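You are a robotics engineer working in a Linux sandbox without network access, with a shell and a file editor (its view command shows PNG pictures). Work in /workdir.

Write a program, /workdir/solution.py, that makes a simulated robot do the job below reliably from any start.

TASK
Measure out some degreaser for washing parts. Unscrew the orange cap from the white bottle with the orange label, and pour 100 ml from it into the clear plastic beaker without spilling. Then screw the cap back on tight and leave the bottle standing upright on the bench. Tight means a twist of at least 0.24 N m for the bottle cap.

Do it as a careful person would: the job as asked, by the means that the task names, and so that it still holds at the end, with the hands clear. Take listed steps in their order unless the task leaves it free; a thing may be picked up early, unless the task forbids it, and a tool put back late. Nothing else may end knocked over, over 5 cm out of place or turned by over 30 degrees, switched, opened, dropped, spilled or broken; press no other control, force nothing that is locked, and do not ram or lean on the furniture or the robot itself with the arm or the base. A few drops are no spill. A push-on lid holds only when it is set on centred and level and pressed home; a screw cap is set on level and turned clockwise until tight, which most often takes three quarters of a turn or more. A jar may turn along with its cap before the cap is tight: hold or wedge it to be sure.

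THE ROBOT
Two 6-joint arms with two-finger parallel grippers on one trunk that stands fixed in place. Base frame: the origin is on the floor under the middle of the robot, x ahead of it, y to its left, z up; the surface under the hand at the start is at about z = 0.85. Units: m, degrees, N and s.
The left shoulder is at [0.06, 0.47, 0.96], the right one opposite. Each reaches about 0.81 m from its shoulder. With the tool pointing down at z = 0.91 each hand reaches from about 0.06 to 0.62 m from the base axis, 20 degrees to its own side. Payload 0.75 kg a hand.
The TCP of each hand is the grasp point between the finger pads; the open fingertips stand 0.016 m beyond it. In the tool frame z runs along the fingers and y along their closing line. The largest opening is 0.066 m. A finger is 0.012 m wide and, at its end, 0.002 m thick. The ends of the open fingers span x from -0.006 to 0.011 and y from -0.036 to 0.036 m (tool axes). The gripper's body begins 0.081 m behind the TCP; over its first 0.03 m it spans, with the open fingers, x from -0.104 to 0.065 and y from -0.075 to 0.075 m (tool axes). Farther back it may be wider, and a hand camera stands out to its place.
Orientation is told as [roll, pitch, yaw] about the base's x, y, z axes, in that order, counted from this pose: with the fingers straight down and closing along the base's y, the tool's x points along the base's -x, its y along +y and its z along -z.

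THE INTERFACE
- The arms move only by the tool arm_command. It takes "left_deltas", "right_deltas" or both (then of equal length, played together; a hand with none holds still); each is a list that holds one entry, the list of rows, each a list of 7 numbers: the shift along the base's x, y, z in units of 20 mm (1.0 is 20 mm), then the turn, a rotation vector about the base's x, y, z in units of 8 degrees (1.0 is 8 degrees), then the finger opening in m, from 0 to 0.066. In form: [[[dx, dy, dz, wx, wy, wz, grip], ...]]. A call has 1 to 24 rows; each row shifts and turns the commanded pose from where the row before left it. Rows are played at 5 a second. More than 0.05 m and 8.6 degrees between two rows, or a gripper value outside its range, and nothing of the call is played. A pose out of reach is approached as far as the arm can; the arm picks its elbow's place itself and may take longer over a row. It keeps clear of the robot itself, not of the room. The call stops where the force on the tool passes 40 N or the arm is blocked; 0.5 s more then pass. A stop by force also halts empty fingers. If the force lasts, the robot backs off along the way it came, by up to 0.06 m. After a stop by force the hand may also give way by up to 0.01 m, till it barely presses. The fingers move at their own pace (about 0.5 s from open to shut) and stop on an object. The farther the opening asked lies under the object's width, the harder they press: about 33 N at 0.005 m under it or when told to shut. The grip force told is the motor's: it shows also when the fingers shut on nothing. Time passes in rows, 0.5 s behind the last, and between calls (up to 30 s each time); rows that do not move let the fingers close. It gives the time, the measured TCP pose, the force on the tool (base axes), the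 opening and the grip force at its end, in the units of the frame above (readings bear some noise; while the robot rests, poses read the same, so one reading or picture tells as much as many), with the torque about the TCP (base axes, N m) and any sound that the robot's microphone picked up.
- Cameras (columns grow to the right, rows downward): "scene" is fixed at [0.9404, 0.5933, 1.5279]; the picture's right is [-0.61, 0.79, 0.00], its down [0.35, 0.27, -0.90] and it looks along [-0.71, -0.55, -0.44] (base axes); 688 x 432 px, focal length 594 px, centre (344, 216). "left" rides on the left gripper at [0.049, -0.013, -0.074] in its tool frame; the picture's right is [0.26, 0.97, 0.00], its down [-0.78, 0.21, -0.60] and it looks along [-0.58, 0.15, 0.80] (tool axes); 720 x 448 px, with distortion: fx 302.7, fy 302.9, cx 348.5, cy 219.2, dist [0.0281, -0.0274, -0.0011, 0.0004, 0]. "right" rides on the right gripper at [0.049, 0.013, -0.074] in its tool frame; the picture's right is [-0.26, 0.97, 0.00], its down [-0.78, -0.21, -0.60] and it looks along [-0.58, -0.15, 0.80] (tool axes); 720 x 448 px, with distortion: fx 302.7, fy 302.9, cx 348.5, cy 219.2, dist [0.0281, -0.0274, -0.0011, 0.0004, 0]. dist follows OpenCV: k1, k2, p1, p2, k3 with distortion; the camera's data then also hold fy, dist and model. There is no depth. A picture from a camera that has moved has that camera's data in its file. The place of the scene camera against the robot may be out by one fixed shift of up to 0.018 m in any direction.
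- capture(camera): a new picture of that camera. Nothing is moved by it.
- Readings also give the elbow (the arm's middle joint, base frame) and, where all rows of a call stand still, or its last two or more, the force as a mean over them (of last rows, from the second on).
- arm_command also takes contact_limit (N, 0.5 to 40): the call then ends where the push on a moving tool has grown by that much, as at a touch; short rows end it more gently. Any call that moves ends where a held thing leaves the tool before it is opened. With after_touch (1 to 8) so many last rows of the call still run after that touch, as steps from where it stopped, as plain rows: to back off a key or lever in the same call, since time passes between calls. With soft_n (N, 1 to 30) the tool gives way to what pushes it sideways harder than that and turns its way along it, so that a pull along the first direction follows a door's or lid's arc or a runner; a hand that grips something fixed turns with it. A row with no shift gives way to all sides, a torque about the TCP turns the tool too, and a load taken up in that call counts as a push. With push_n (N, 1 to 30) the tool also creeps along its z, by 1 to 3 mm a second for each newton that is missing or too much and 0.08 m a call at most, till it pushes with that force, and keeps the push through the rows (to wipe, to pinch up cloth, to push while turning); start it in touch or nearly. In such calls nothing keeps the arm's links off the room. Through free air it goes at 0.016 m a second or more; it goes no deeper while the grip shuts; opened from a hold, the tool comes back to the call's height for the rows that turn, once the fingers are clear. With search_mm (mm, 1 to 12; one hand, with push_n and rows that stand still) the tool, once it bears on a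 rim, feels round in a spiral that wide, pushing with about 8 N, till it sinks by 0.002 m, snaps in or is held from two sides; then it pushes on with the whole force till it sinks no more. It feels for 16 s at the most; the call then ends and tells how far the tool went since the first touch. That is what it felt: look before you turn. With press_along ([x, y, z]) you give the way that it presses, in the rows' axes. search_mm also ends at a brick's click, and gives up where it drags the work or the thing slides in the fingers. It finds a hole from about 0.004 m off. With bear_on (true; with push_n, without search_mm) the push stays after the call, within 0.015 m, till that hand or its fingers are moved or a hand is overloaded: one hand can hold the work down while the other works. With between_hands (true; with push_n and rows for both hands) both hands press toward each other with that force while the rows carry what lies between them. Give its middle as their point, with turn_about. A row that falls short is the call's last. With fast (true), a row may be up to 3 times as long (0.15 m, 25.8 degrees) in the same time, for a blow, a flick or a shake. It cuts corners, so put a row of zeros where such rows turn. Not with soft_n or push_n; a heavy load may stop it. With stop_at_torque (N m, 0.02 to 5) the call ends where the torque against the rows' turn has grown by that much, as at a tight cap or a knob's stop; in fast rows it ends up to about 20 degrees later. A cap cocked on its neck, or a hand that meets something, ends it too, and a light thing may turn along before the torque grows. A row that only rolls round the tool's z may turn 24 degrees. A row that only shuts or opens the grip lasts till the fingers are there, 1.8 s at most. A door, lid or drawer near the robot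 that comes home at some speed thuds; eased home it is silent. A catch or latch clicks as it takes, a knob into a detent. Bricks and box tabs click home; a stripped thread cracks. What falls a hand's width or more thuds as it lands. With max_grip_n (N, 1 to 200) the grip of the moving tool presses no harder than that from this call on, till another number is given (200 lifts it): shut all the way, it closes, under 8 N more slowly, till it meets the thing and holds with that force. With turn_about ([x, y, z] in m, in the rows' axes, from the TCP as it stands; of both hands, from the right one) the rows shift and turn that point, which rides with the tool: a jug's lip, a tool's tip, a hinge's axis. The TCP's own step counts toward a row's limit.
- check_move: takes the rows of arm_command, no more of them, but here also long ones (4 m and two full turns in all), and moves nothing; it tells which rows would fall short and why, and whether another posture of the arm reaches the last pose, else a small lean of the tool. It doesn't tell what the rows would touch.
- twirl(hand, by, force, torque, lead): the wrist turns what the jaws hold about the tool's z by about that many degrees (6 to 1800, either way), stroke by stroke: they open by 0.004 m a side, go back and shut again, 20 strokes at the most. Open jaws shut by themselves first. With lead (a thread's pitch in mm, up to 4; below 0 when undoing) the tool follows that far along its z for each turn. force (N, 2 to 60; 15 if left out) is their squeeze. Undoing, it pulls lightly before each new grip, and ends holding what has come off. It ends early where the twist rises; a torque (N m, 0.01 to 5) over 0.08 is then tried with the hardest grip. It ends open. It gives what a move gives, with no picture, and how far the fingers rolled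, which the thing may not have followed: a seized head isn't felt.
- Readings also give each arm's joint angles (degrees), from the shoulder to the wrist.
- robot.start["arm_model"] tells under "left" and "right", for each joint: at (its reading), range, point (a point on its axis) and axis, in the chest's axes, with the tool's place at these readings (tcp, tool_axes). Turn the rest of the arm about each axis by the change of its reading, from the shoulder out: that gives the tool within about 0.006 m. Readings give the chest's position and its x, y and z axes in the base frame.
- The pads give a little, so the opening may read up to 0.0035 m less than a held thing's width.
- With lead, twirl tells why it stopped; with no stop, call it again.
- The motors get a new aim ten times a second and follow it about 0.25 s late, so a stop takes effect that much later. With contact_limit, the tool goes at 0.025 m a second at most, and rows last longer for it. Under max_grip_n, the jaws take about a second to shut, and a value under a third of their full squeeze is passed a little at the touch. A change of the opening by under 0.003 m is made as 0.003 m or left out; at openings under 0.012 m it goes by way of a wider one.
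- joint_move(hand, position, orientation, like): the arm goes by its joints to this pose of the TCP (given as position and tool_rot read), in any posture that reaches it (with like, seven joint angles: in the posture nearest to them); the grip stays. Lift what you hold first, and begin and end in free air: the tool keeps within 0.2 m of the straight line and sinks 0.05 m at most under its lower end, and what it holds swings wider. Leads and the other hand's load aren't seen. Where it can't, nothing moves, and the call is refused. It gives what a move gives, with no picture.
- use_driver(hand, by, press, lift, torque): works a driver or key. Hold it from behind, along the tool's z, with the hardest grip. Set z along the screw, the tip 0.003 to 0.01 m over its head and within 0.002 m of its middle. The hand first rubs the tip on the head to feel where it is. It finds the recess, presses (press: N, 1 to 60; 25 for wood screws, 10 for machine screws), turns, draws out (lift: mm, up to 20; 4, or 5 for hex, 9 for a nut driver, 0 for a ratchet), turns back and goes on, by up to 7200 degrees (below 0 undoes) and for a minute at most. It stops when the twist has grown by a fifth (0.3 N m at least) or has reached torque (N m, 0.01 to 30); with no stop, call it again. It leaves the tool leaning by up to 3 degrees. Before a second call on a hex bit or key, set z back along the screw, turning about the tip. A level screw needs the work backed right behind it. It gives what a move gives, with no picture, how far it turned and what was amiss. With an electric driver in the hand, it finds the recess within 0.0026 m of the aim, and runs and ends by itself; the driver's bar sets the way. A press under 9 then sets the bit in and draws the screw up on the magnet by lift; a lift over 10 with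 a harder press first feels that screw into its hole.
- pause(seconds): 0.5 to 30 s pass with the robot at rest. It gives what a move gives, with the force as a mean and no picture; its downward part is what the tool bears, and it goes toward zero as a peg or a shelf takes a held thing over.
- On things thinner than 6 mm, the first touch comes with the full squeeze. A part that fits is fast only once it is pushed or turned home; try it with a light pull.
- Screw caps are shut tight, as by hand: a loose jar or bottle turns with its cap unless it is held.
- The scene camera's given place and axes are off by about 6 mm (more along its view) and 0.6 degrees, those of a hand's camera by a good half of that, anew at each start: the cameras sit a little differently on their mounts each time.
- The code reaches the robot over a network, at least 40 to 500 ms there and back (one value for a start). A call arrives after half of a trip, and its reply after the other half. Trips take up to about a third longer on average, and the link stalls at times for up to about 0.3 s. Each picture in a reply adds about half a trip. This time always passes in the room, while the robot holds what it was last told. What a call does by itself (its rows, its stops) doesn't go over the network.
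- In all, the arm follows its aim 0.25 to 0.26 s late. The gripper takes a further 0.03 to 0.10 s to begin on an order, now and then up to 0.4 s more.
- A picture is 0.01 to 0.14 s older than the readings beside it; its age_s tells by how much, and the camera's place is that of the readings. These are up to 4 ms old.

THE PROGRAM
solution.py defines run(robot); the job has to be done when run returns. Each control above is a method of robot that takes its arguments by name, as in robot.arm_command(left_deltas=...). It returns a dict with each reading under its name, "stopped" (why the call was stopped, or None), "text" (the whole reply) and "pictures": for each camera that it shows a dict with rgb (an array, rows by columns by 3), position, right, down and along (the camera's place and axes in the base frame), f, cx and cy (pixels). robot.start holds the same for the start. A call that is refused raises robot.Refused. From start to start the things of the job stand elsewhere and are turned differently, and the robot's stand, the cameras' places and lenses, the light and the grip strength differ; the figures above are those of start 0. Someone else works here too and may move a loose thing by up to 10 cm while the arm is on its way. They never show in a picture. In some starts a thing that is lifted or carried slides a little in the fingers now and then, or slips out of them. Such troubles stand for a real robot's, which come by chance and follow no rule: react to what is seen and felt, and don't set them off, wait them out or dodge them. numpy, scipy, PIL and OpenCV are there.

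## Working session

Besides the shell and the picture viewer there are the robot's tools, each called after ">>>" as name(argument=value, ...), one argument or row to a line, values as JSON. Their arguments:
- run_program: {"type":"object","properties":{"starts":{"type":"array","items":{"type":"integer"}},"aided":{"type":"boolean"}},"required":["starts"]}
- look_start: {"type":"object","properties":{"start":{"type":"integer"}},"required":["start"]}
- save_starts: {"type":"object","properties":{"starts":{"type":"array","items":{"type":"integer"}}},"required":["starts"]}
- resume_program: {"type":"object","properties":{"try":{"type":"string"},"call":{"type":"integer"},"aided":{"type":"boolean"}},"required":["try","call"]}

Start 0 reads:
time_s: 0.0
left_position: [0.3007, 0.4703, 1.1585]
left_tool_rot: [0.0, 0.3, 0.0]
left_ft_force: [-0.6, 0.4, -0.7]
left_ft_torque: [0.01, 0.02, 0.02]
left_gripper_width: 0.0659
left_grip_force: 0.0
left_joint angles: [-0.1, -19.3, 0.0, 90.8, 0.1, 108.8, -0.2]
left_elbow: [0.017, 0.47, 1.263]
right_position: [0.2817, -0.2154, 1.1477]
right_tool_rot: [-0.4, 0.2, 0.0]
right_ft_force: [-0.2, -0.4, 0.4]
right_ft_torque: [-0.02, 0.01, 0.02]
right_gripper_width: 0.0659
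right_grip_force: 0.0
right_joint angles: [49.0, -1.5, 0.0, 74.8, -0.1, 107.1, 48.9]
right_elbow: [0.0939, -0.4312, 1.2611]
chest position: [-0.0, 0.0001, 0.9599]
chest axes: [[1.0, -0.0002, 0.0], [0.0002, 1.0, 0.0], [0.0, 0.0, 1.0]]
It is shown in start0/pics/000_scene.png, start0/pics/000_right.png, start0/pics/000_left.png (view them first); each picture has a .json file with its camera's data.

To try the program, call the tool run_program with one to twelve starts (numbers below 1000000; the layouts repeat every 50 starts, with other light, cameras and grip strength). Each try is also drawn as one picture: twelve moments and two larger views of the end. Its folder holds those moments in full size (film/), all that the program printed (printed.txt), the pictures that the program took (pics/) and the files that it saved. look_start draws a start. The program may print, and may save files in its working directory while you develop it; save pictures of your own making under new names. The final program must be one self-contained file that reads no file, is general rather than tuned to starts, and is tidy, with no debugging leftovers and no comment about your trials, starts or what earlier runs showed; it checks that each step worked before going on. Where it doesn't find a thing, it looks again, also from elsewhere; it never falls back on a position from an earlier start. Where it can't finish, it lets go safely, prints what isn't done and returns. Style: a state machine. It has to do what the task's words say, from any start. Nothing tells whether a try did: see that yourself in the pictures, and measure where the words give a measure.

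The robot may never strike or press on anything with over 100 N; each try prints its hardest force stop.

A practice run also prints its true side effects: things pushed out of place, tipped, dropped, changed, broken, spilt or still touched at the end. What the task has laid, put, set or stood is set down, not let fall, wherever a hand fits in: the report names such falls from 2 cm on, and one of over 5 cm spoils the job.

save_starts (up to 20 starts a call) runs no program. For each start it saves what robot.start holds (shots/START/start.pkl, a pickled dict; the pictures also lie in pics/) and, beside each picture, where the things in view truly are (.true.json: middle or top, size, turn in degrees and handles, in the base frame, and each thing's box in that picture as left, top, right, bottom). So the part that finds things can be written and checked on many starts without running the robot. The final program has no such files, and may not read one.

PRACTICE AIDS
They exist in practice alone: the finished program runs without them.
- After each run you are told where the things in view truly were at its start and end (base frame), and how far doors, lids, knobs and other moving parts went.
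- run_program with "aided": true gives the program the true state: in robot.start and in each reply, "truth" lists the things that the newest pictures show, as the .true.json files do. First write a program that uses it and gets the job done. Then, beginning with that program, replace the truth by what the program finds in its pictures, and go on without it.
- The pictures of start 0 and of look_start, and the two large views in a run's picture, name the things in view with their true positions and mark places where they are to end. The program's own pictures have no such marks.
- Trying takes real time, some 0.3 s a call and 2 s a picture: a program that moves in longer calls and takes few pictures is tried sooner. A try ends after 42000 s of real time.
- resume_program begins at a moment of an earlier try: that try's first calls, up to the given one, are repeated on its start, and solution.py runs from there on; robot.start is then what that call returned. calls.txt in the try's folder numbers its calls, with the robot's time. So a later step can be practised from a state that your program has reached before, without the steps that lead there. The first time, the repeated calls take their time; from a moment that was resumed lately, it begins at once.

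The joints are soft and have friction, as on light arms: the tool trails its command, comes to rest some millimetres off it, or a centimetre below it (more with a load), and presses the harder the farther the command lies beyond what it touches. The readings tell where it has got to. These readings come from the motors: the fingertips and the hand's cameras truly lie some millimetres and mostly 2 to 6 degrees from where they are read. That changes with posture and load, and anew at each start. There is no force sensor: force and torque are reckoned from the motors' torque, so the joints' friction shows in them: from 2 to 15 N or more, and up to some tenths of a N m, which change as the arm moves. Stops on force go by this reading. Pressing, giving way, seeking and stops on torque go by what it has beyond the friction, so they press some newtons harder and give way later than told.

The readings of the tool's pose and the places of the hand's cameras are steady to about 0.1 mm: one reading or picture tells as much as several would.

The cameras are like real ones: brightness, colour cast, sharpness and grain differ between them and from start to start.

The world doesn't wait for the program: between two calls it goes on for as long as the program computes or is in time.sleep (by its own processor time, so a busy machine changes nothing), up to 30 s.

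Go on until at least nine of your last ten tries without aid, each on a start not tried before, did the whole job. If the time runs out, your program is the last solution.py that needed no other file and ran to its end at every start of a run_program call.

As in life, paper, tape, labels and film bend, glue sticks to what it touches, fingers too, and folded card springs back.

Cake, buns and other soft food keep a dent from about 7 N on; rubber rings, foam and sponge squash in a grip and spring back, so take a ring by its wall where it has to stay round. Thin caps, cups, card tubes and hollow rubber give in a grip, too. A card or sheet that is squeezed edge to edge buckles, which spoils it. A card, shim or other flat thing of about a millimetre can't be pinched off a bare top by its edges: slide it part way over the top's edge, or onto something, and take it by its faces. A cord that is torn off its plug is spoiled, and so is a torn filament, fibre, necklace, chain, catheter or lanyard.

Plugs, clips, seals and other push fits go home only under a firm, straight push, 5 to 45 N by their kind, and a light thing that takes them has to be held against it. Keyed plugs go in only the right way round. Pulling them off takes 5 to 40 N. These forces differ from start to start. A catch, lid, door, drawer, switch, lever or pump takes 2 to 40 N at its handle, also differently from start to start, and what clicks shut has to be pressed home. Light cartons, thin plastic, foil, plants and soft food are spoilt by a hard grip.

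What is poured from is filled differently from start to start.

```bash
cd /workdir && ls -laR . | head -50 && cat start0/pics/*.json; nproc; free -g; python3 -c "import cv2, numpy, scipy; print(cv2.__version__, numpy.__version__, scipy.__version__)"; python3 --version
```

```text
.:
total 16
drwxr-xr-x  4 agent agent 4096 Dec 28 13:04 .
drwxr-xr-x 22 root  root  4096 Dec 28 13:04 ..
drwxr-xr-x  2 agent agent 4096 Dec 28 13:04 pics
drwxr-xr-x  3 agent agent 4096 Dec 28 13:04 start0

./pics:
total 8
drwxr-xr-x 2 agent agent 4096 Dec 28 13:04 .
drwxr-xr-x 4 agent agent 4096 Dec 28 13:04 ..

./start0:
total 12
drwxr-xr-x 3 agent agent 4096 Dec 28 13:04 .
drwxr-xr-x 4 agent agent 4096 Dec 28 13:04 ..
drwxr-xr-x 2 agent agent 4096 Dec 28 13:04 pics

./start0/pics:
total 1448
drwxr-xr-x 2 agent agent   4096 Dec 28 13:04 .
drwxr-xr-x 3 agent agent   4096 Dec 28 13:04 ..
-rw-r--r-- 1 agent agent    277 Jan  1  1970 000_left.json
-rw-r--r-- 1 agent agent 450300 Jan  1  1970 000_left.png
-rw-r--r-- 1 agent agent    279 Jan  1  1970 000_right.json
-rw-r--r-- 1 agent agent 499875 Jan  1  1970 000_right.png
-rw-r--r-- 1 agent agent    198 Jan  1  1970 000_scene.json
-rw-r--r-- 1 agent agent 507502 Jan  1  1970 000_scene.png
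{"position": [0.2523, 0.4574, 1.2334], "right": [-0.2571, 0.9664, -0.0002], "down": [0.7781, 0.2072, 0.5929], "along": [0.573, 0.1523, -0.8053], "f": 302.7, "cx": 348.5, "cy": 219.2, "fy": 302.9, "dist": [0.0281, -0.0274, -0.0011, 0.0004, 0], "model": "radial", "age_s": 0.119}{"position": [0.2344, -0.2016, 1.2212], "right": [0.2548, 0.967, -0.0085], "down": [0.7784, -0.1998, 0.5952], "along": [0.5738, -0.1583, -0.8036], "f": 302.7, "cx": 348.5, "cy": 219.2, "fy": 302.9, "dist": [0.0281, -0.0274, -0.0011, 0.0004, 0], "model": "radial", "age_s": 0.113}{"position": [0.9404, 0.5933, 1.5279], "right": [-0.6142, 0.7891, 0.0], "down": [0.3501, 0.2725, -0.8962], "along": [-0.7072, -0.5505, -0.4437], "f": 593.5, "cx": 344.0, "cy": 216.0, "age_s": 0.118}2
               total        used        free      shared  buff/cache   available
Mem:               3           0           3           0           0           3
Swap:              0           0           0
4.12.0 2.3.5 1.16.1
Python 3.13.15
```

View /workdir/start0/pics/000_scene.png

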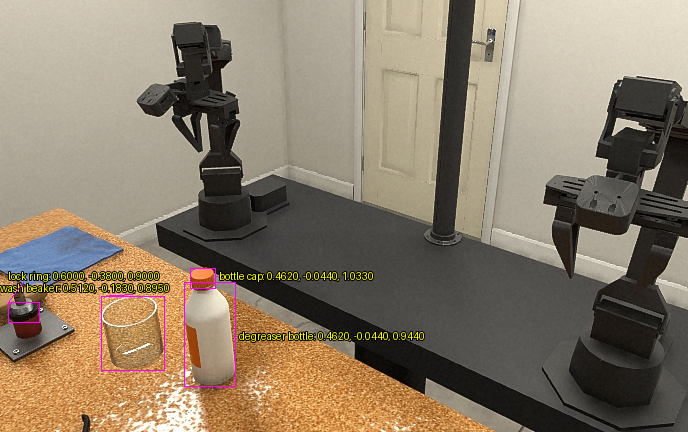

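View /workdir/start0/pics/000_right.png

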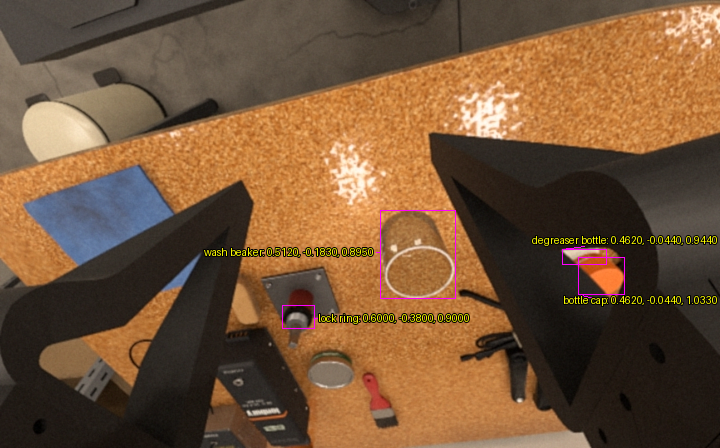

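View /workdir/start0/pics/000_left.png

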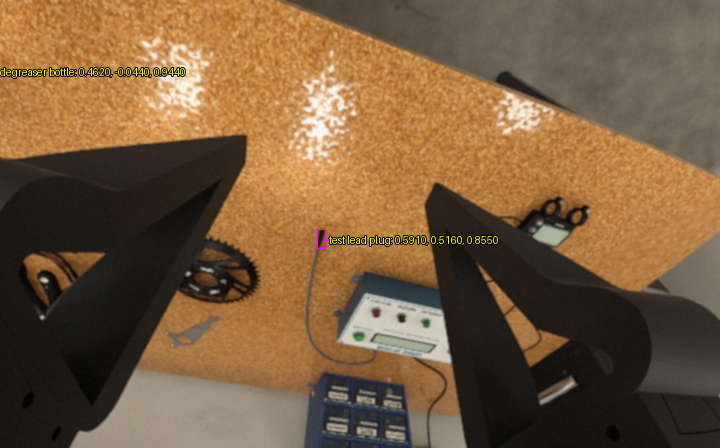

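>>> save_starts(
  starts=[0,1,2,3,4,5,6,7,8,9,10,11,12,13,14,15,16,17,18,19],
)

```text
shots/0: start.pkl, pics/000_scene.true.json, pics/000_right.true.json, pics/000_left.true.json
shots/1: start.pkl, pics/000_scene.true.json, pics/000_right.true.json, pics/000_left.true.json
shots/2: start.pkl, pics/000_scene.true.json, pics/000_right.true.json, pics/000_left.true.json
shots/3: start.pkl, pics/000_scene.true.json, pics/000_right.true.json, pics/000_left.true.json
shots/4: start.pkl, pics/000_scene.true.json, pics/000_right.true.json, pics/000_left.true.json
shots/5: start.pkl, pics/000_scene.true.json, pics/000_right.true.json, pics/000_left.true.json
shots/6: start.pkl, pics/000_scene.true.json, pics/000_right.true.json, pics/000_left.true.json
shots/7: start.pkl, pics/000_scene.true.json, pics/000_right.true.json, pics/000_left.true.json
shots/8: start.pkl, pics/000_scene.true.json, pics/000_right.true.json, pics/000_left.true.json
shots/9: start.pkl, pics/000_scene.true.json, pics/000_right.true.json, pics/000_left.true.json
shots/10: start.pkl, pics/000_scene.true.json, pics/000_right.true.json, pics/000_left.true.json
shots/11: start.pkl, pics/000_scene.true.json, pics/000_right.true.json, pics/000_left.true.json
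shots/12: start.pkl, pics/000_scene.true.json, pics/000_right.true.json, pics/000_left.true.json
shots/13: start.pkl, pics/000_scene.true.json, pics/000_right.true.json, pics/000_left.true.json
shots/14: start.pkl, pics/000_scene.true.json, pics/000_right.true.json, pics/000_left.true.json
shots/15: start.pkl, pics/000_scene.true.json, pics/000_right.true.json, pics/000_left.true.json
shots/16: start.pkl, pics/000_scene.true.json, pics/000_right.true.json, pics/000_left.true.json
shots/17: start.pkl, pics/000_scene.true.json, pics/000_right.true.json, pics/000_left.true.json
shots/18: start.pkl, pics/000_scene.true.json, pics/000_right.true.json, pics/000_left.true.json
shots/19: start.pkl, pics/000_scene.true.json, pics/000_right.true.json, pics/000_left.true.json
```

```bash
cd /workdir && ls -R shots/0; for f in shots/0/pics/*.true.json; do echo $f; cat $f; echo; done; python3 -c "
import pickle
d=pickle.load(open('shots/0/start.pkl','rb'))
for k,v in d.items():
    if k=='pictures':
        for c,p in v.items(): print(c,{a:(b if a!='rgb' else b.shape) for a,b in p.items()})
    else: print(k,':',v)
"
```

```text
shots/0:
pics
start.pkl

shots/0/pics:
000_left.json
000_left.png
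000_left.true.json
000_right.json
000_right.png
000_right.true.json
000_scene.json
000_scene.png
000_scene.true.json
shots/0/pics/000_left.true.json
{"time_s": 0.0, "things": [{"name": "degreaser bottle", "centre": [0.462, -0.044, 0.944], "size": [0.068, 0.068, 0.188], "yaw": 11.0, "tilt": 0, "foot_top_z": [0.85, 1.038], "box": [-68, 22, -32, 119]}, {"name": "wash beaker", "centre": [0.512, -0.183, 0.895], "size": [0.086, 0.086, 0.09], "yaw": -12.0, "tilt": 0, "foot_top_z": [0.85, 0.94]}, {"name": "bottle cap", "centre": [0.462, -0.044, 1.033], "size": [0.034, 0.034, 0.016], "yaw": 11.0, "tilt": 0, "foot_top_z": [1.025, 1.041]}, {"name": "test lead plug", "centre": [0.591, 0.516, 0.855], "size": [0.011, 0.01, 0.038], "yaw": 96.0, "tilt": 91, "foot_top_z": [0.85, 0.861], "box": [317, 229, 325, 248]}, {"name": "lock ring", "centre": [0.6, -0.38, 0.9], "size": [0.047, 0.047, 0.011], "yaw": -90.0, "tilt": 0, "foot_top_z": [0.895, 0.906]}]}
shots/0/pics/000_right.true.json
{"time_s": 0.0, "things": [{"name": "degreaser bottle", "centre": [0.462, -0.044, 0.944], "size": [0.068, 0.068, 0.188], "yaw": 11.0, "tilt": 0, "foot_top_z": [0.85, 1.038], "box": [562, 249, 606, 264]}, {"name": "wash beaker", "centre": [0.512, -0.183, 0.895], "size": [0.086, 0.086, 0.09], "yaw": -12.0, "tilt": 0, "foot_top_z": [0.85, 0.94], "box": [380, 210, 455, 298]}, {"name": "bottle cap", "centre": [0.462, -0.044, 1.033], "size": [0.034, 0.034, 0.016], "yaw": 11.0, "tilt": 0, "foot_top_z": [1.025, 1.041], "box": [578, 257, 624, 294]}, {"name": "test lead plug", "centre": [0.591, 0.516, 0.855], "size": [0.011, 0.01, 0.038], "yaw": 96.0, "tilt": 91, "foot_top_z": [0.85, 0.861]}, {"name": "lock ring", "centre": [0.6, -0.38, 0.9], "size": [0.047, 0.047, 0.011], "yaw": -90.0, "tilt": 0, "foot_top_z": [0.895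, 0.906], "box": [282, 305, 314, 328]}]}
shots/0/pics/000_scene.true.json
{"time_s": 0.0, "things": [{"name": "degreaser bottle", "centre": [0.462, -0.044, 0.944], "size": [0.068, 0.068, 0.188], "yaw": 11.0, "tilt": 0, "foot_top_z": [0.85, 1.038], "box": [184, 282, 235, 386]}, {"name": "wash beaker", "centre": [0.512, -0.183, 0.895], "size": [0.086, 0.086, 0.09], "yaw": -12.0, "tilt": 0, "foot_top_z": [0.85, 0.94], "box": [101, 296, 164, 370]}, {"name": "bottle cap", "centre": [0.462, -0.044, 1.033], "size": [0.034, 0.034, 0.016], "yaw": 11.0, "tilt": 0, "foot_top_z": [1.025, 1.041], "box": [190, 268, 215, 288]}, {"name": "test lead plug", "centre": [0.591, 0.516, 0.855], "size": [0.011, 0.01, 0.038], "yaw": 96.0, "tilt": 91, "foot_top_z": [0.85, 0.861]}, {"name": "lock ring", "centre": [0.6, -0.38, 0.9], "size": [0.047, 0.047, 0.011], "yaw": -90.0, "tilt": 0, "foot_top_z": [0.895, 0.906], "box": [8, 302, 39, 322]}]}
stopped : None
text : time_s: 0.0
left_position: [0.3007, 0.4703, 1.1585]
left_tool_rot: [0.0, 0.3, 0.0]
left_ft_force: [-0.6, 0.4, -0.7]
left_ft_torque: [0.01, 0.02, 0.02]
left_gripper_width: 0.0659
left_grip_force: 0.0
left_joint angles: [-0.1, -19.3, 0.0, 90.8, 0.1, 108.8, -0.2]
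left_elbow: [0.017, 0.47, 1.263]
right_position: [0.2817, -0.2154, 1.1477]
right_tool_rot: [-0.4, 0.2, 0.0]
right_ft_force: [-0.2, -0.4, 0.4]
right_ft_torque: [-0.02, 0.01, 0.02]
right_gripper_width: 0.0659
right_grip_force: 0.0
right_joint angles: [49.0, -1.5, 0.0, 74.8, -0.1, 107.1, 48.9]
right_elbow: [0.0939, -0.4312, 1.2611]
chest position: [-0.0, 0.0001, 0.9599]
chest axes: [[1.0, -0.0002, 0.0], [0.0002, 1.0, 0.0], [0.0, 0.0, 1.0]]
time_s : 0.0
left_position : [0.3007, 0.4703, 1.1585]
left_tool_rot : [0.0, 0.3, 0.0]
left_ft_force : [-0.6, 0.4, -0.7]
left_ft_torque : [0.01, 0.02, 0.02]
left_gripper_width : 0.0659
left_grip_force : 0.0
left_joint angles : [-0.1, -19.3, 0.0, 90.8, 0.1, 108.8, -0.2]
left_elbow : [0.017, 0.47, 1.263]
right_position : [0.2817, -0.2154, 1.1477]
right_tool_rot : [-0.4, 0.2, 0.0]
right_ft_force : [-0.2, -0.4, 0.4]
right_ft_torque : [-0.02, 0.01, 0.02]
right_gripper_width : 0.0659
right_grip_force : 0.0
right_joint angles : [49.0, -1.5, 0.0, 74.8, -0.1, 107.1, 48.9]
right_elbow : [0.0939, -0.4312, 1.2611]
chest position : [-0.0, 0.0001, 0.9599]
chest axes : [[1.0, -0.0002, 0.0], [0.0002, 1.0, 0.0], [0.0, 0.0, 1.0]]
scene {'position': array([0.9404, 0.5933, 1.5279]), 'right': array([-0.6142,  0.7891,  0.    ]), 'down': array([ 0.3501,  0.2725, -0.8962]), 'along': array([-0.7072, -0.5505, -0.4437]), 'f': 593.5, 'cx': 344.0, 'cy': 216.0, 'age_s': 0.118, 'rgb': (432, 688, 3)}
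right {'position': array([ 0.2344, -0.2016,  1.2212]), 'right': array([ 0.2548,  0.967 , -0.0085]), 'down': array([ 0.7784, -0.1998,  0.5952]), 'along': array([ 0.5738, -0.1583, -0.8036]), 'f': 302.7, 'cx': 348.5, 'cy': 219.2, 'fy': 302.9, 'dist': array([ 0.0281, -0.0274, -0.0011,  0.0004,  0.    ]), 'model': 'radial', 'age_s': 0.113, 'rgb': (448, 720, 3)}
left {'position': array([0.2523, 0.4574, 1.2334]), 'right': array([-2.571e-01,  9.664e-01, -2.000e-04]), 'down': array([0.7781, 0.2072, 0.5929]), 'along': array([ 0.573 ,  0.1523, -0.8053]), 'f': 302.7, 'cx': 348.5, 'cy': 219.2, 'fy': 302.9, 'dist': array([ 0.0281, -0.0274, -0.0011,  0.0004,  0.    ]), 'model': 'radial', 'age_s': 0.119, 'rgb': (448, 720, 3)}
arm_model : {'left': {'at': [-0.14, -19.32, 0.0, 90.8, 0.05, 108.83, -0.17], 'range': [[-175.0, 175.0], [-104.0, 70.0], [0.0, 0.0], [2.0, 178.0], [-175.0, 175.0], [-105.0, 126.0], [-175.0, 175.0]], 'point': [[0.06, 0.47, -0.0481], [0.06, 0.47, 0.0], [0.06, 0.47, 0.0], [0.0169, 0.4699, 0.3028], [0.2066, 0.4704, 0.3663], [0.3014, 0.4706, 0.3981], [0.3008, 0.4705, 0.2934]], 'axis': [[0.0, 0.0, -1.0], [-0.0025, 1.0, 0.0], [0.0, 0.0, 0.0], [-0.0025, 1.0, 0.0], [-0.9482, -0.0024, -0.3177], [-0.0022, 1.0, -0.0008], [0.0055, 0.0009, 1.0]], 'slides': [False, False, False, False, False, False, False], 'tcp': [0.3004, 0.4704, 0.1984], 'tool_axes': [[-1.0, 0.0, 0.0047], [0.0, 1.0, -0.0009], [-0.0047, -0.0009, -1.0]]}, 'right': {'at': [48.99, -1.48, 0.0, 74.84, -0.06, 107.13, 48.91], 'range': [[-175.0, 175.0], [-104.0, 70.0], [0.0, 0.0], [2.0, 178.0], [-175.0, 175.0], [-105.0, 126.0], [-175.0, 175.0]], 'point': [[0.06, -0.47, -0.048], [0.06, -0.47, 0.0], [0.06, -0.47, 0.0], [0.094, -0.4309, 0.3014], [0.2197, -0.2863, 0.3587], [0.2826, -0.214, 0.3873], [0.2821, -0.2148, 0.2826]],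 'axis': [[0.0, 0.0, 1.0], [-0.7546, 0.6562, 0.0], [0.0, 0.0, 0.0], [-0.7546, 0.6562, 0.0], [0.6287, 0.723, 0.2862], [-0.7544, 0.6564, -0.001], [-0.0049, -0.0072, -1.0]], 'slides': [False, False, False, False, False, False, False], 'tcp': [0.2817, -0.2155, 0.1876], 'tool_axes': [[-1.0, -0.0002, 0.0041], [-0.0003, 1.0, -0.0072], [-0.0041, -0.0072, -1.0]]}}
```

>>> save_starts(
  starts=[20,21,22,23,24,25,26,27,28,29],
)

```text
shots/20: start.pkl, pics/000_scene.true.json, pics/000_right.true.json, pics/000_left.true.json
shots/21: start.pkl, pics/000_scene.true.json, pics/000_right.true.json, pics/000_left.true.json
shots/22: start.pkl, pics/000_scene.true.json, pics/000_right.true.json, pics/000_left.true.json
shots/23: start.pkl, pics/000_scene.true.json, pics/000_right.true.json, pics/000_left.true.json
shots/24: start.pkl, pics/000_scene.true.json, pics/000_right.true.json, pics/000_left.true.json
shots/25: start.pkl, pics/000_scene.true.json, pics/000_right.true.json, pics/000_left.true.json
shots/26: start.pkl, pics/000_scene.true.json, pics/000_right.true.json, pics/000_left.true.json
shots/27: start.pkl, pics/000_scene.true.json, pics/000_right.true.json, pics/000_left.true.json
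shots/28: start.pkl, pics/000_scene.true.json, pics/000_right.true.json, pics/000_left.true.json
shots/29: start.pkl, pics/000_scene.true.json, pics/000_right.true.json, pics/000_left.true.json
```

```bash
cd /workdir && mkdir -p dev && cat > dev/list.py <<'E'
import json,pickle,glob,numpy as np
from PIL import Image, ImageDraw
for s in range(30):
    t=json.load(open(f'shots/{s}/pics/000_scene.true.json'))['things']
    d=pickle.load(open(f'shots/{s}/start.pkl','rb'))
    o={x['name']:x for x in t}
    def f(n):
        x=o.get(n); 
        return f"{x['centre']} {x['size']} {x['yaw']}" if x else None
    print(s,'B',f('degreaser bottle'),'K',f('wash beaker'),'C',f('bottle cap'))
    print('     ',d['left_position'],d['right_position'],d['scene']['position'] if 'scene' in d else d['pictures']['scene']['position'],[n for n in o if n not in('degreaser bottle','wash beaker','bottle cap')])
for cam in ['scene','right','left']:
  for k in range(3):
    ims=[Image.open(f'shots/{s}/pics/000_{cam}.png').convert('RGB') for s in range(k*10,k*10+10)]
    w,h=ims[0].size
    M=Image.new('RGB',(w*3,h*4))
    for i,im in enumerate(ims):
        ImageDraw.Draw(im).text((5,5),str(k*10+i),fill=(255,0,0))
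        M.paste(im,((i%3)*w,(i//3)*h))
    M.save(f'dev/m_{cam}{k}.png')
E
python3 dev/list.py
```

```text
0 B [0.462, -0.044, 0.944] [0.068, 0.068, 0.188] 11.0 K [0.512, -0.183, 0.895] [0.086, 0.086, 0.09] -12.0 C [0.462, -0.044, 1.033] [0.034, 0.034, 0.016] 11.0
      [0.3007, 0.4703, 1.1585] [0.2817, -0.2154, 1.1477] [0.9404 0.5933 1.5279] ['test lead plug', 'lock ring']
1 B [0.439, 0.112, 0.944] [0.068, 0.068, 0.188] -83.0 K [0.409, -0.107, 0.895] [0.086, 0.086, 0.09] -31.0 C [0.439, 0.112, 1.033] [0.034, 0.034, 0.016] -83.0
      [0.2565, 0.1357, 1.1465] [0.3003, -0.4699, 1.158] [ 0.6772 -0.6417  1.5915] ['microfibre cloth', 'nail brush', 'lock ring', 'yellow harness brake connector', 'blue-ringed harness throttle connector', 'green harness display connector', 'yellow-ringed harness brake connector', 'wiring harness', 'sponge', 'harness branch', 'harness cable']
2 B [0.408, 0.056, 0.944] [0.068, 0.068, 0.188] -26.0 K [0.473, -0.075, 0.895] [0.086, 0.086, 0.09] -170.0 C [0.408, 0.056, 1.033] [0.034, 0.034, 0.016] -26.0
      [0.3053, 0.1811, 1.1465] [0.2744, -0.0944, 1.1458] [0.8584 0.2271 1.5309] ['yellow harness brake connector', 'blue-ringed harness throttle connector', 'green harness display connector', 'yellow-ringed harness brake connector', 'wiring harness', 'harness branch', 'harness cable']
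3 B [0.497, 0.041, 0.944] [0.068, 0.068, 0.188] -64.0 K [0.523, -0.265, 0.895] [0.086, 0.086, 0.09] -128.0 C [0.497, 0.041, 1.033] [0.034, 0.034, 0.016] -64.0
      [0.2696, 0.639, 1.1393] [0.3044, -0.1816, 1.1477] [ 1.093  -0.3893  2.0718] ['handlebar display']
4 B [0.351, 0.096, 0.944] [0.068, 0.068, 0.188] 88.0 K [0.319, -0.14, 0.895] [0.086, 0.086, 0.09] 11.0 C [0.351, 0.096, 1.033] [0.034, 0.034, 0.016] 88.0
      [0.3104, 0.1722, 1.1471] [0.3009, -0.4704, 1.1581] [ 0.6696 -0.5978  1.5285] ['microfibre cloth', 'nail brush', 'lock ring', 'yellow harness brake connector', 'blue-ringed harness throttle connector', 'yellow-ringed harness brake connector', 'green harness display connector', 'wiring harness', 'harness branch', 'harness cable']
5 B [0.38, 0.169, 0.944] [0.068, 0.068, 0.188] 26.0 K [0.361, 0.015, 0.895] [0.086, 0.086, 0.09] 126.0 C [0.38, 0.169, 1.033] [0.034, 0.034, 0.016] 26.0
      [0.2955, 0.2969, 1.1476] [0.3006, -0.4697, 1.1583] [ 0.8545 -0.5063  1.4824] ['microfibre cloth', 'nail brush', 'yellow harness brake connector', 'wiring harness', 'yellow-ringed harness brake connector', 'blue-ringed harness throttle connector', 'green harness display connector', 'sponge', 'harness branch']
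6 B [0.463, 0.0, 0.944] [0.068, 0.068, 0.188] 153.0 K [0.361, -0.236, 0.895] [0.086, 0.086, 0.09] -129.0 C [0.463, 0.0, 1.033] [0.034, 0.034, 0.016] 153.0
      [0.2733, 0.099, 1.1464] [0.301, -0.1871, 1.1468] [ 0.8358 -0.0973  1.5578] ['lock ring', 'yellow harness brake connector', 'blue-ringed harness throttle connector', 'green harness display connector', 'yellow-ringed harness brake connector', 'wiring harness', 'nail brush', 'harness branch', 'harness main connector', 'right brake handle', 'harness cable']
7 B [0.476, 0.086, 0.944] [0.068, 0.068, 0.188] 72.0 K [0.541, -0.056, 0.895] [0.086, 0.086, 0.09] 170.0 C [0.476, 0.086, 1.033] [0.034, 0.034, 0.016] 72.0
      [0.2566, 0.1361, 1.1466] [0.2678, -0.1118, 1.1465] [ 0.8062 -0.3977  1.4842] []
8 B [0.487, -0.032, 0.944] [0.068, 0.068, 0.188] -137.0 K [0.399, -0.227, 0.895] [0.086, 0.086, 0.09] 59.0 C [0.487, -0.032, 1.033] [0.034, 0.034, 0.016] -137.0
      [0.3003, 0.4701, 1.1579] [0.2923, -0.2014, 1.1476] [0.9848 0.1096 1.6505] ['test lead plug', 'lock ring']
9 B [0.425, 0.138, 0.944] [0.068, 0.068, 0.188] -125.0 K [0.539, -0.21, 0.895] [0.086, 0.086, 0.09] 43.0 C [0.425, 0.138, 1.033] [0.034, 0.034, 0.016] -125.0
      [0.2657, 0.1166, 1.1462] [0.3004, -0.4698, 1.1585] [ 0.7426 -0.9643  1.8122] ['microfibre cloth', 'nail brush']
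10 B [0.469, 0.051, 0.944] [0.068, 0.068, 0.188] 75.0 K [0.487, -0.203, 0.895] [0.086, 0.086, 0.09] -10.0 C [0.469, 0.051, 1.033] [0.034, 0.034, 0.016] 75.0
      [0.2683, 0.1112, 1.1468] [0.2734, -0.0975, 1.1463] [0.6715 0.4637 1.456 ] ['yellow harness brake connector', 'green harness display connector']
11 B [0.469, 0.12, 0.944] [0.068, 0.068, 0.188] -27.0 K [0.463, -0.146, 0.895] [0.086, 0.086, 0.09] -136.0 C [0.469, 0.12, 1.033] [0.034, 0.034, 0.016] -27.0
      [0.2933, 0.1998, 1.147] [0.2784, -0.0832, 1.1457] [ 0.8057 -0.4665  1.4383] ['yellow harness brake connector', 'blue-ringed harness throttle connector', 'wiring harness', 'yellow-ringed harness brake connector', 'green harness display connector', 'harness branch']
12 B [0.367, 0.067, 0.944] [0.068, 0.068, 0.188] 31.0 K [0.457, -0.153, 0.895] [0.086, 0.086, 0.09] -164.0 C [0.367, 0.067, 1.033] [0.034, 0.034, 0.016] 31.0
      [0.2722, 0.1001, 1.1468] [0.2672, -0.1119, 1.1463] [ 0.6365 -0.3206  1.6778] ['lock ring', 'yellow harness brake connector', 'blue-ringed harness throttle connector', 'green harness display connector', 'yellow-ringed harness brake connector', 'wiring harness', 'right brake handle']
13 B [0.549, 0.072, 0.944] [0.068, 0.068, 0.188] -97.0 K [0.447, -0.133, 0.895] [0.086, 0.086, 0.09] 76.0 C [0.549, 0.072, 1.033] [0.034, 0.034, 0.016] -97.0
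      [0.2642, 0.1207, 1.1464] [0.2806, -0.0753, 1.1455] [ 0.8066 -0.4529  1.4595] []
14 B [0.461, 0.126, 0.944] [0.068, 0.068, 0.188] -108.0 K [0.499, -0.142, 0.895] [0.086, 0.086, 0.09] -118.0 C [0.461, 0.126, 1.033] [0.034, 0.034, 0.016] -108.0
      [0.3099, 0.1722, 1.1464] [0.2753, -0.0928, 1.1461] [1.0075 0.0246 1.4577] ['yellow harness brake connector', 'blue-ringed harness throttle connector', 'green harness display connector', 'yellow-ringed harness brake connector', 'wiring harness', 'harness branch', 'harness cable']
15 B [0.458, 0.063, 0.944] [0.068, 0.068, 0.188] -151.0 K [0.537, -0.127, 0.895] [0.086, 0.086, 0.09] -110.0 C [0.458, 0.063, 1.033] [0.034, 0.034, 0.016] -151.0
      [0.272, 0.1015, 1.1462] [0.2697, -0.1065, 1.1466] [ 0.8855 -0.3351  1.5189] ['yellow harness brake connector', 'blue-ringed harness throttle connector']
16 B [0.405, 0.064, 0.944] [0.068, 0.068, 0.188] 111.0 K [0.334, -0.157, 0.895] [0.086, 0.086, 0.09] 106.0 C [0.405, 0.064, 1.033] [0.034, 0.034, 0.016] 111.0
      [0.2695, 0.1078, 1.1466] [0.2697, -0.107, 1.1461] [0.5065 0.3252 1.6222] ['yellow harness brake connector', 'green harness display connector', 'yellow-ringed harness brake connector', 'wiring harness']
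17 B [0.396, 0.041, 0.944] [0.068, 0.068, 0.188] -104.0 K [0.408, -0.119, 0.895] [0.086, 0.086, 0.09] -28.0 C [0.396, 0.041, 1.033] [0.034, 0.034, 0.016] -104.0
      [0.2622, 0.1244, 1.1465] [0.2595, -0.1296, 1.1468] [ 0.6894 -0.4006  1.5345] ['yellow harness brake connector']
18 B [0.398, -0.019, 0.944] [0.068, 0.068, 0.188] -13.0 K [0.367, -0.28, 0.895] [0.086, 0.086, 0.09] 179.0 C [0.398, -0.019, 1.033] [0.034, 0.034, 0.016] -13.0
      [0.3003, 0.4697, 1.1577] [0.3002, -0.1881, 1.1471] [0.3246 0.5944 1.79  ] ['test lead plug', 'lock ring']
19 B [0.384, 0.208, 0.944] [0.068, 0.068, 0.188] -25.0 K [0.347, -0.159, 0.895] [0.086, 0.086, 0.09] 12.0 C [0.384, 0.208, 1.033] [0.034, 0.034, 0.016] -25.0
      [0.3425, 0.3477, 1.1479] [0.3008, -0.4698, 1.1584] [-0.3039  0.3559  1.5651] ['microfibre cloth', 'wiring harness', 'yellow-ringed harness brake connector', 'blue-ringed harness throttle connector', 'green harness display connector', 'yellow harness brake connector', 'harness branch', 'nail brush', 'harness cable', 'sponge']
20 B [0.495, 0.096, 0.944] [0.068, 0.068, 0.188] -96.0 K [0.424, -0.251, 0.895] [0.086, 0.086, 0.09] -2.0 C [0.495, 0.096, 1.033] [0.034, 0.034, 0.016] -96.0
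      [0.2538, 0.6569, 1.1405] [0.2689, -0.1078, 1.1466] [-0.1874  0.7829  1.5778] ['handlebar display', 'display lead', 'test lead plug', 'lock ring']
21 B [0.39, 0.014, 0.944] [0.068, 0.068, 0.188] -14.0 K [0.501, -0.259, 0.895] [0.086, 0.086, 0.09] -157.0 C [0.39, 0.014, 1.033] [0.034, 0.034, 0.016] -14.0
      [0.28, 0.0769, 1.1464] [0.2591, -0.13, 1.1464] [0.2209 0.5924 1.2673] ['yellow harness brake connector']
22 B [0.526, 0.085, 0.944] [0.068, 0.068, 0.188] 116.0 K [0.496, -0.203, 0.895] [0.086, 0.086, 0.09] 136.0 C [0.526, 0.085, 1.033] [0.034, 0.034, 0.016] 116.0
      [0.2527, 0.6574, 1.1417] [0.2792, -0.0795, 1.1455] [0.7979 0.7205 1.7638] []
23 B [0.416, 0.073, 0.944] [0.068, 0.068, 0.188] 164.0 K [0.435, -0.185, 0.895] [0.086, 0.086, 0.09] -129.0 C [0.416, 0.073, 1.033] [0.034, 0.034, 0.016] 164.0
      [0.2571, 0.1354, 1.1474] [0.2785, -0.082, 1.1459] [ 0.7353 -0.3354  1.6198] ['yellow harness brake connector', 'blue-ringed harness throttle connector', 'green harness display connector', 'yellow-ringed harness brake connector', 'wiring harness', 'lock ring', 'harness branch']
24 B [0.415, 0.135, 0.944] [0.068, 0.068, 0.188] 171.0 K [0.341, -0.096, 0.895] [0.086, 0.086, 0.09] -27.0 C [0.415, 0.135, 1.033] [0.034, 0.034, 0.016] 171.0
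      [0.2783, 0.2198, 1.1469] [0.2831, -0.0651, 1.1454] [ 0.7403 -0.1853  1.585 ] ['yellow harness brake connector', 'wiring harness', 'blue-ringed harness throttle connector', 'yellow-ringed harness brake connector', 'green harness display connector', 'harness branch']
25 B [0.456, 0.132, 0.944] [0.068, 0.068, 0.188] -92.0 K [0.457, -0.162, 0.895] [0.086, 0.086, 0.09] 59.0 C [0.456, 0.132, 1.033] [0.034, 0.034, 0.016] -92.0
      [0.2998, 0.1896, 1.1469] [0.282, -0.0686, 1.1451] [ 0.6744 -0.4028  1.6208] ['yellow harness brake connector']
26 B [0.442, 0.093, 0.944] [0.068, 0.068, 0.188] -6.0 K [0.577, -0.163, 0.895] [0.086, 0.086, 0.09] 133.0 C [0.442, 0.093, 1.033] [0.034, 0.034, 0.016] -6.0
      [0.2697, 0.108, 1.1458] [0.2822, -0.0683, 1.146] [ 0.7514 -0.4554  1.6233] []
27 B [0.441, 0.167, 0.944] [0.068, 0.068, 0.188] -84.0 K [0.452, -0.043, 0.895] [0.086, 0.086, 0.09] -174.0 C [0.441, 0.167, 1.033] [0.034, 0.034, 0.016] -84.0
      [0.3018, 0.1868, 1.1463] [0.3005, -0.4704, 1.1586] [ 0.7785 -0.291   1.7418] ['microfibre cloth', 'nail brush', 'yellow harness brake connector', 'blue-ringed harness throttle connector', 'green harness display connector', 'yellow-ringed harness brake connector', 'wiring harness', 'sponge', 'lock ring', 'harness branch']
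28 B [0.495, 0.157, 0.944] [0.068, 0.068, 0.188] -81.0 K [0.419, -0.214, 0.895] [0.086, 0.086, 0.09] 112.0 C None
      [0.2307, 0.6777, 1.1402] [0.3009, -0.4701, 1.1588] [0.8601 0.7392 1.7053] ['microfibre cloth', 'nail brush', 'handlebar display']
29 B [0.436, 0.18, 0.944] [0.068, 0.068, 0.188] 116.0 K [0.441, -0.032, 0.895] [0.086, 0.086, 0.09] 172.0 C [0.436, 0.18, 1.033] [0.034, 0.034, 0.016] 116.0
      [0.2908, 0.2031, 1.1471] [0.3006, -0.4696, 1.1584] [ 0.8941 -0.5531  1.4792] ['microfibre cloth', 'nail brush']
```

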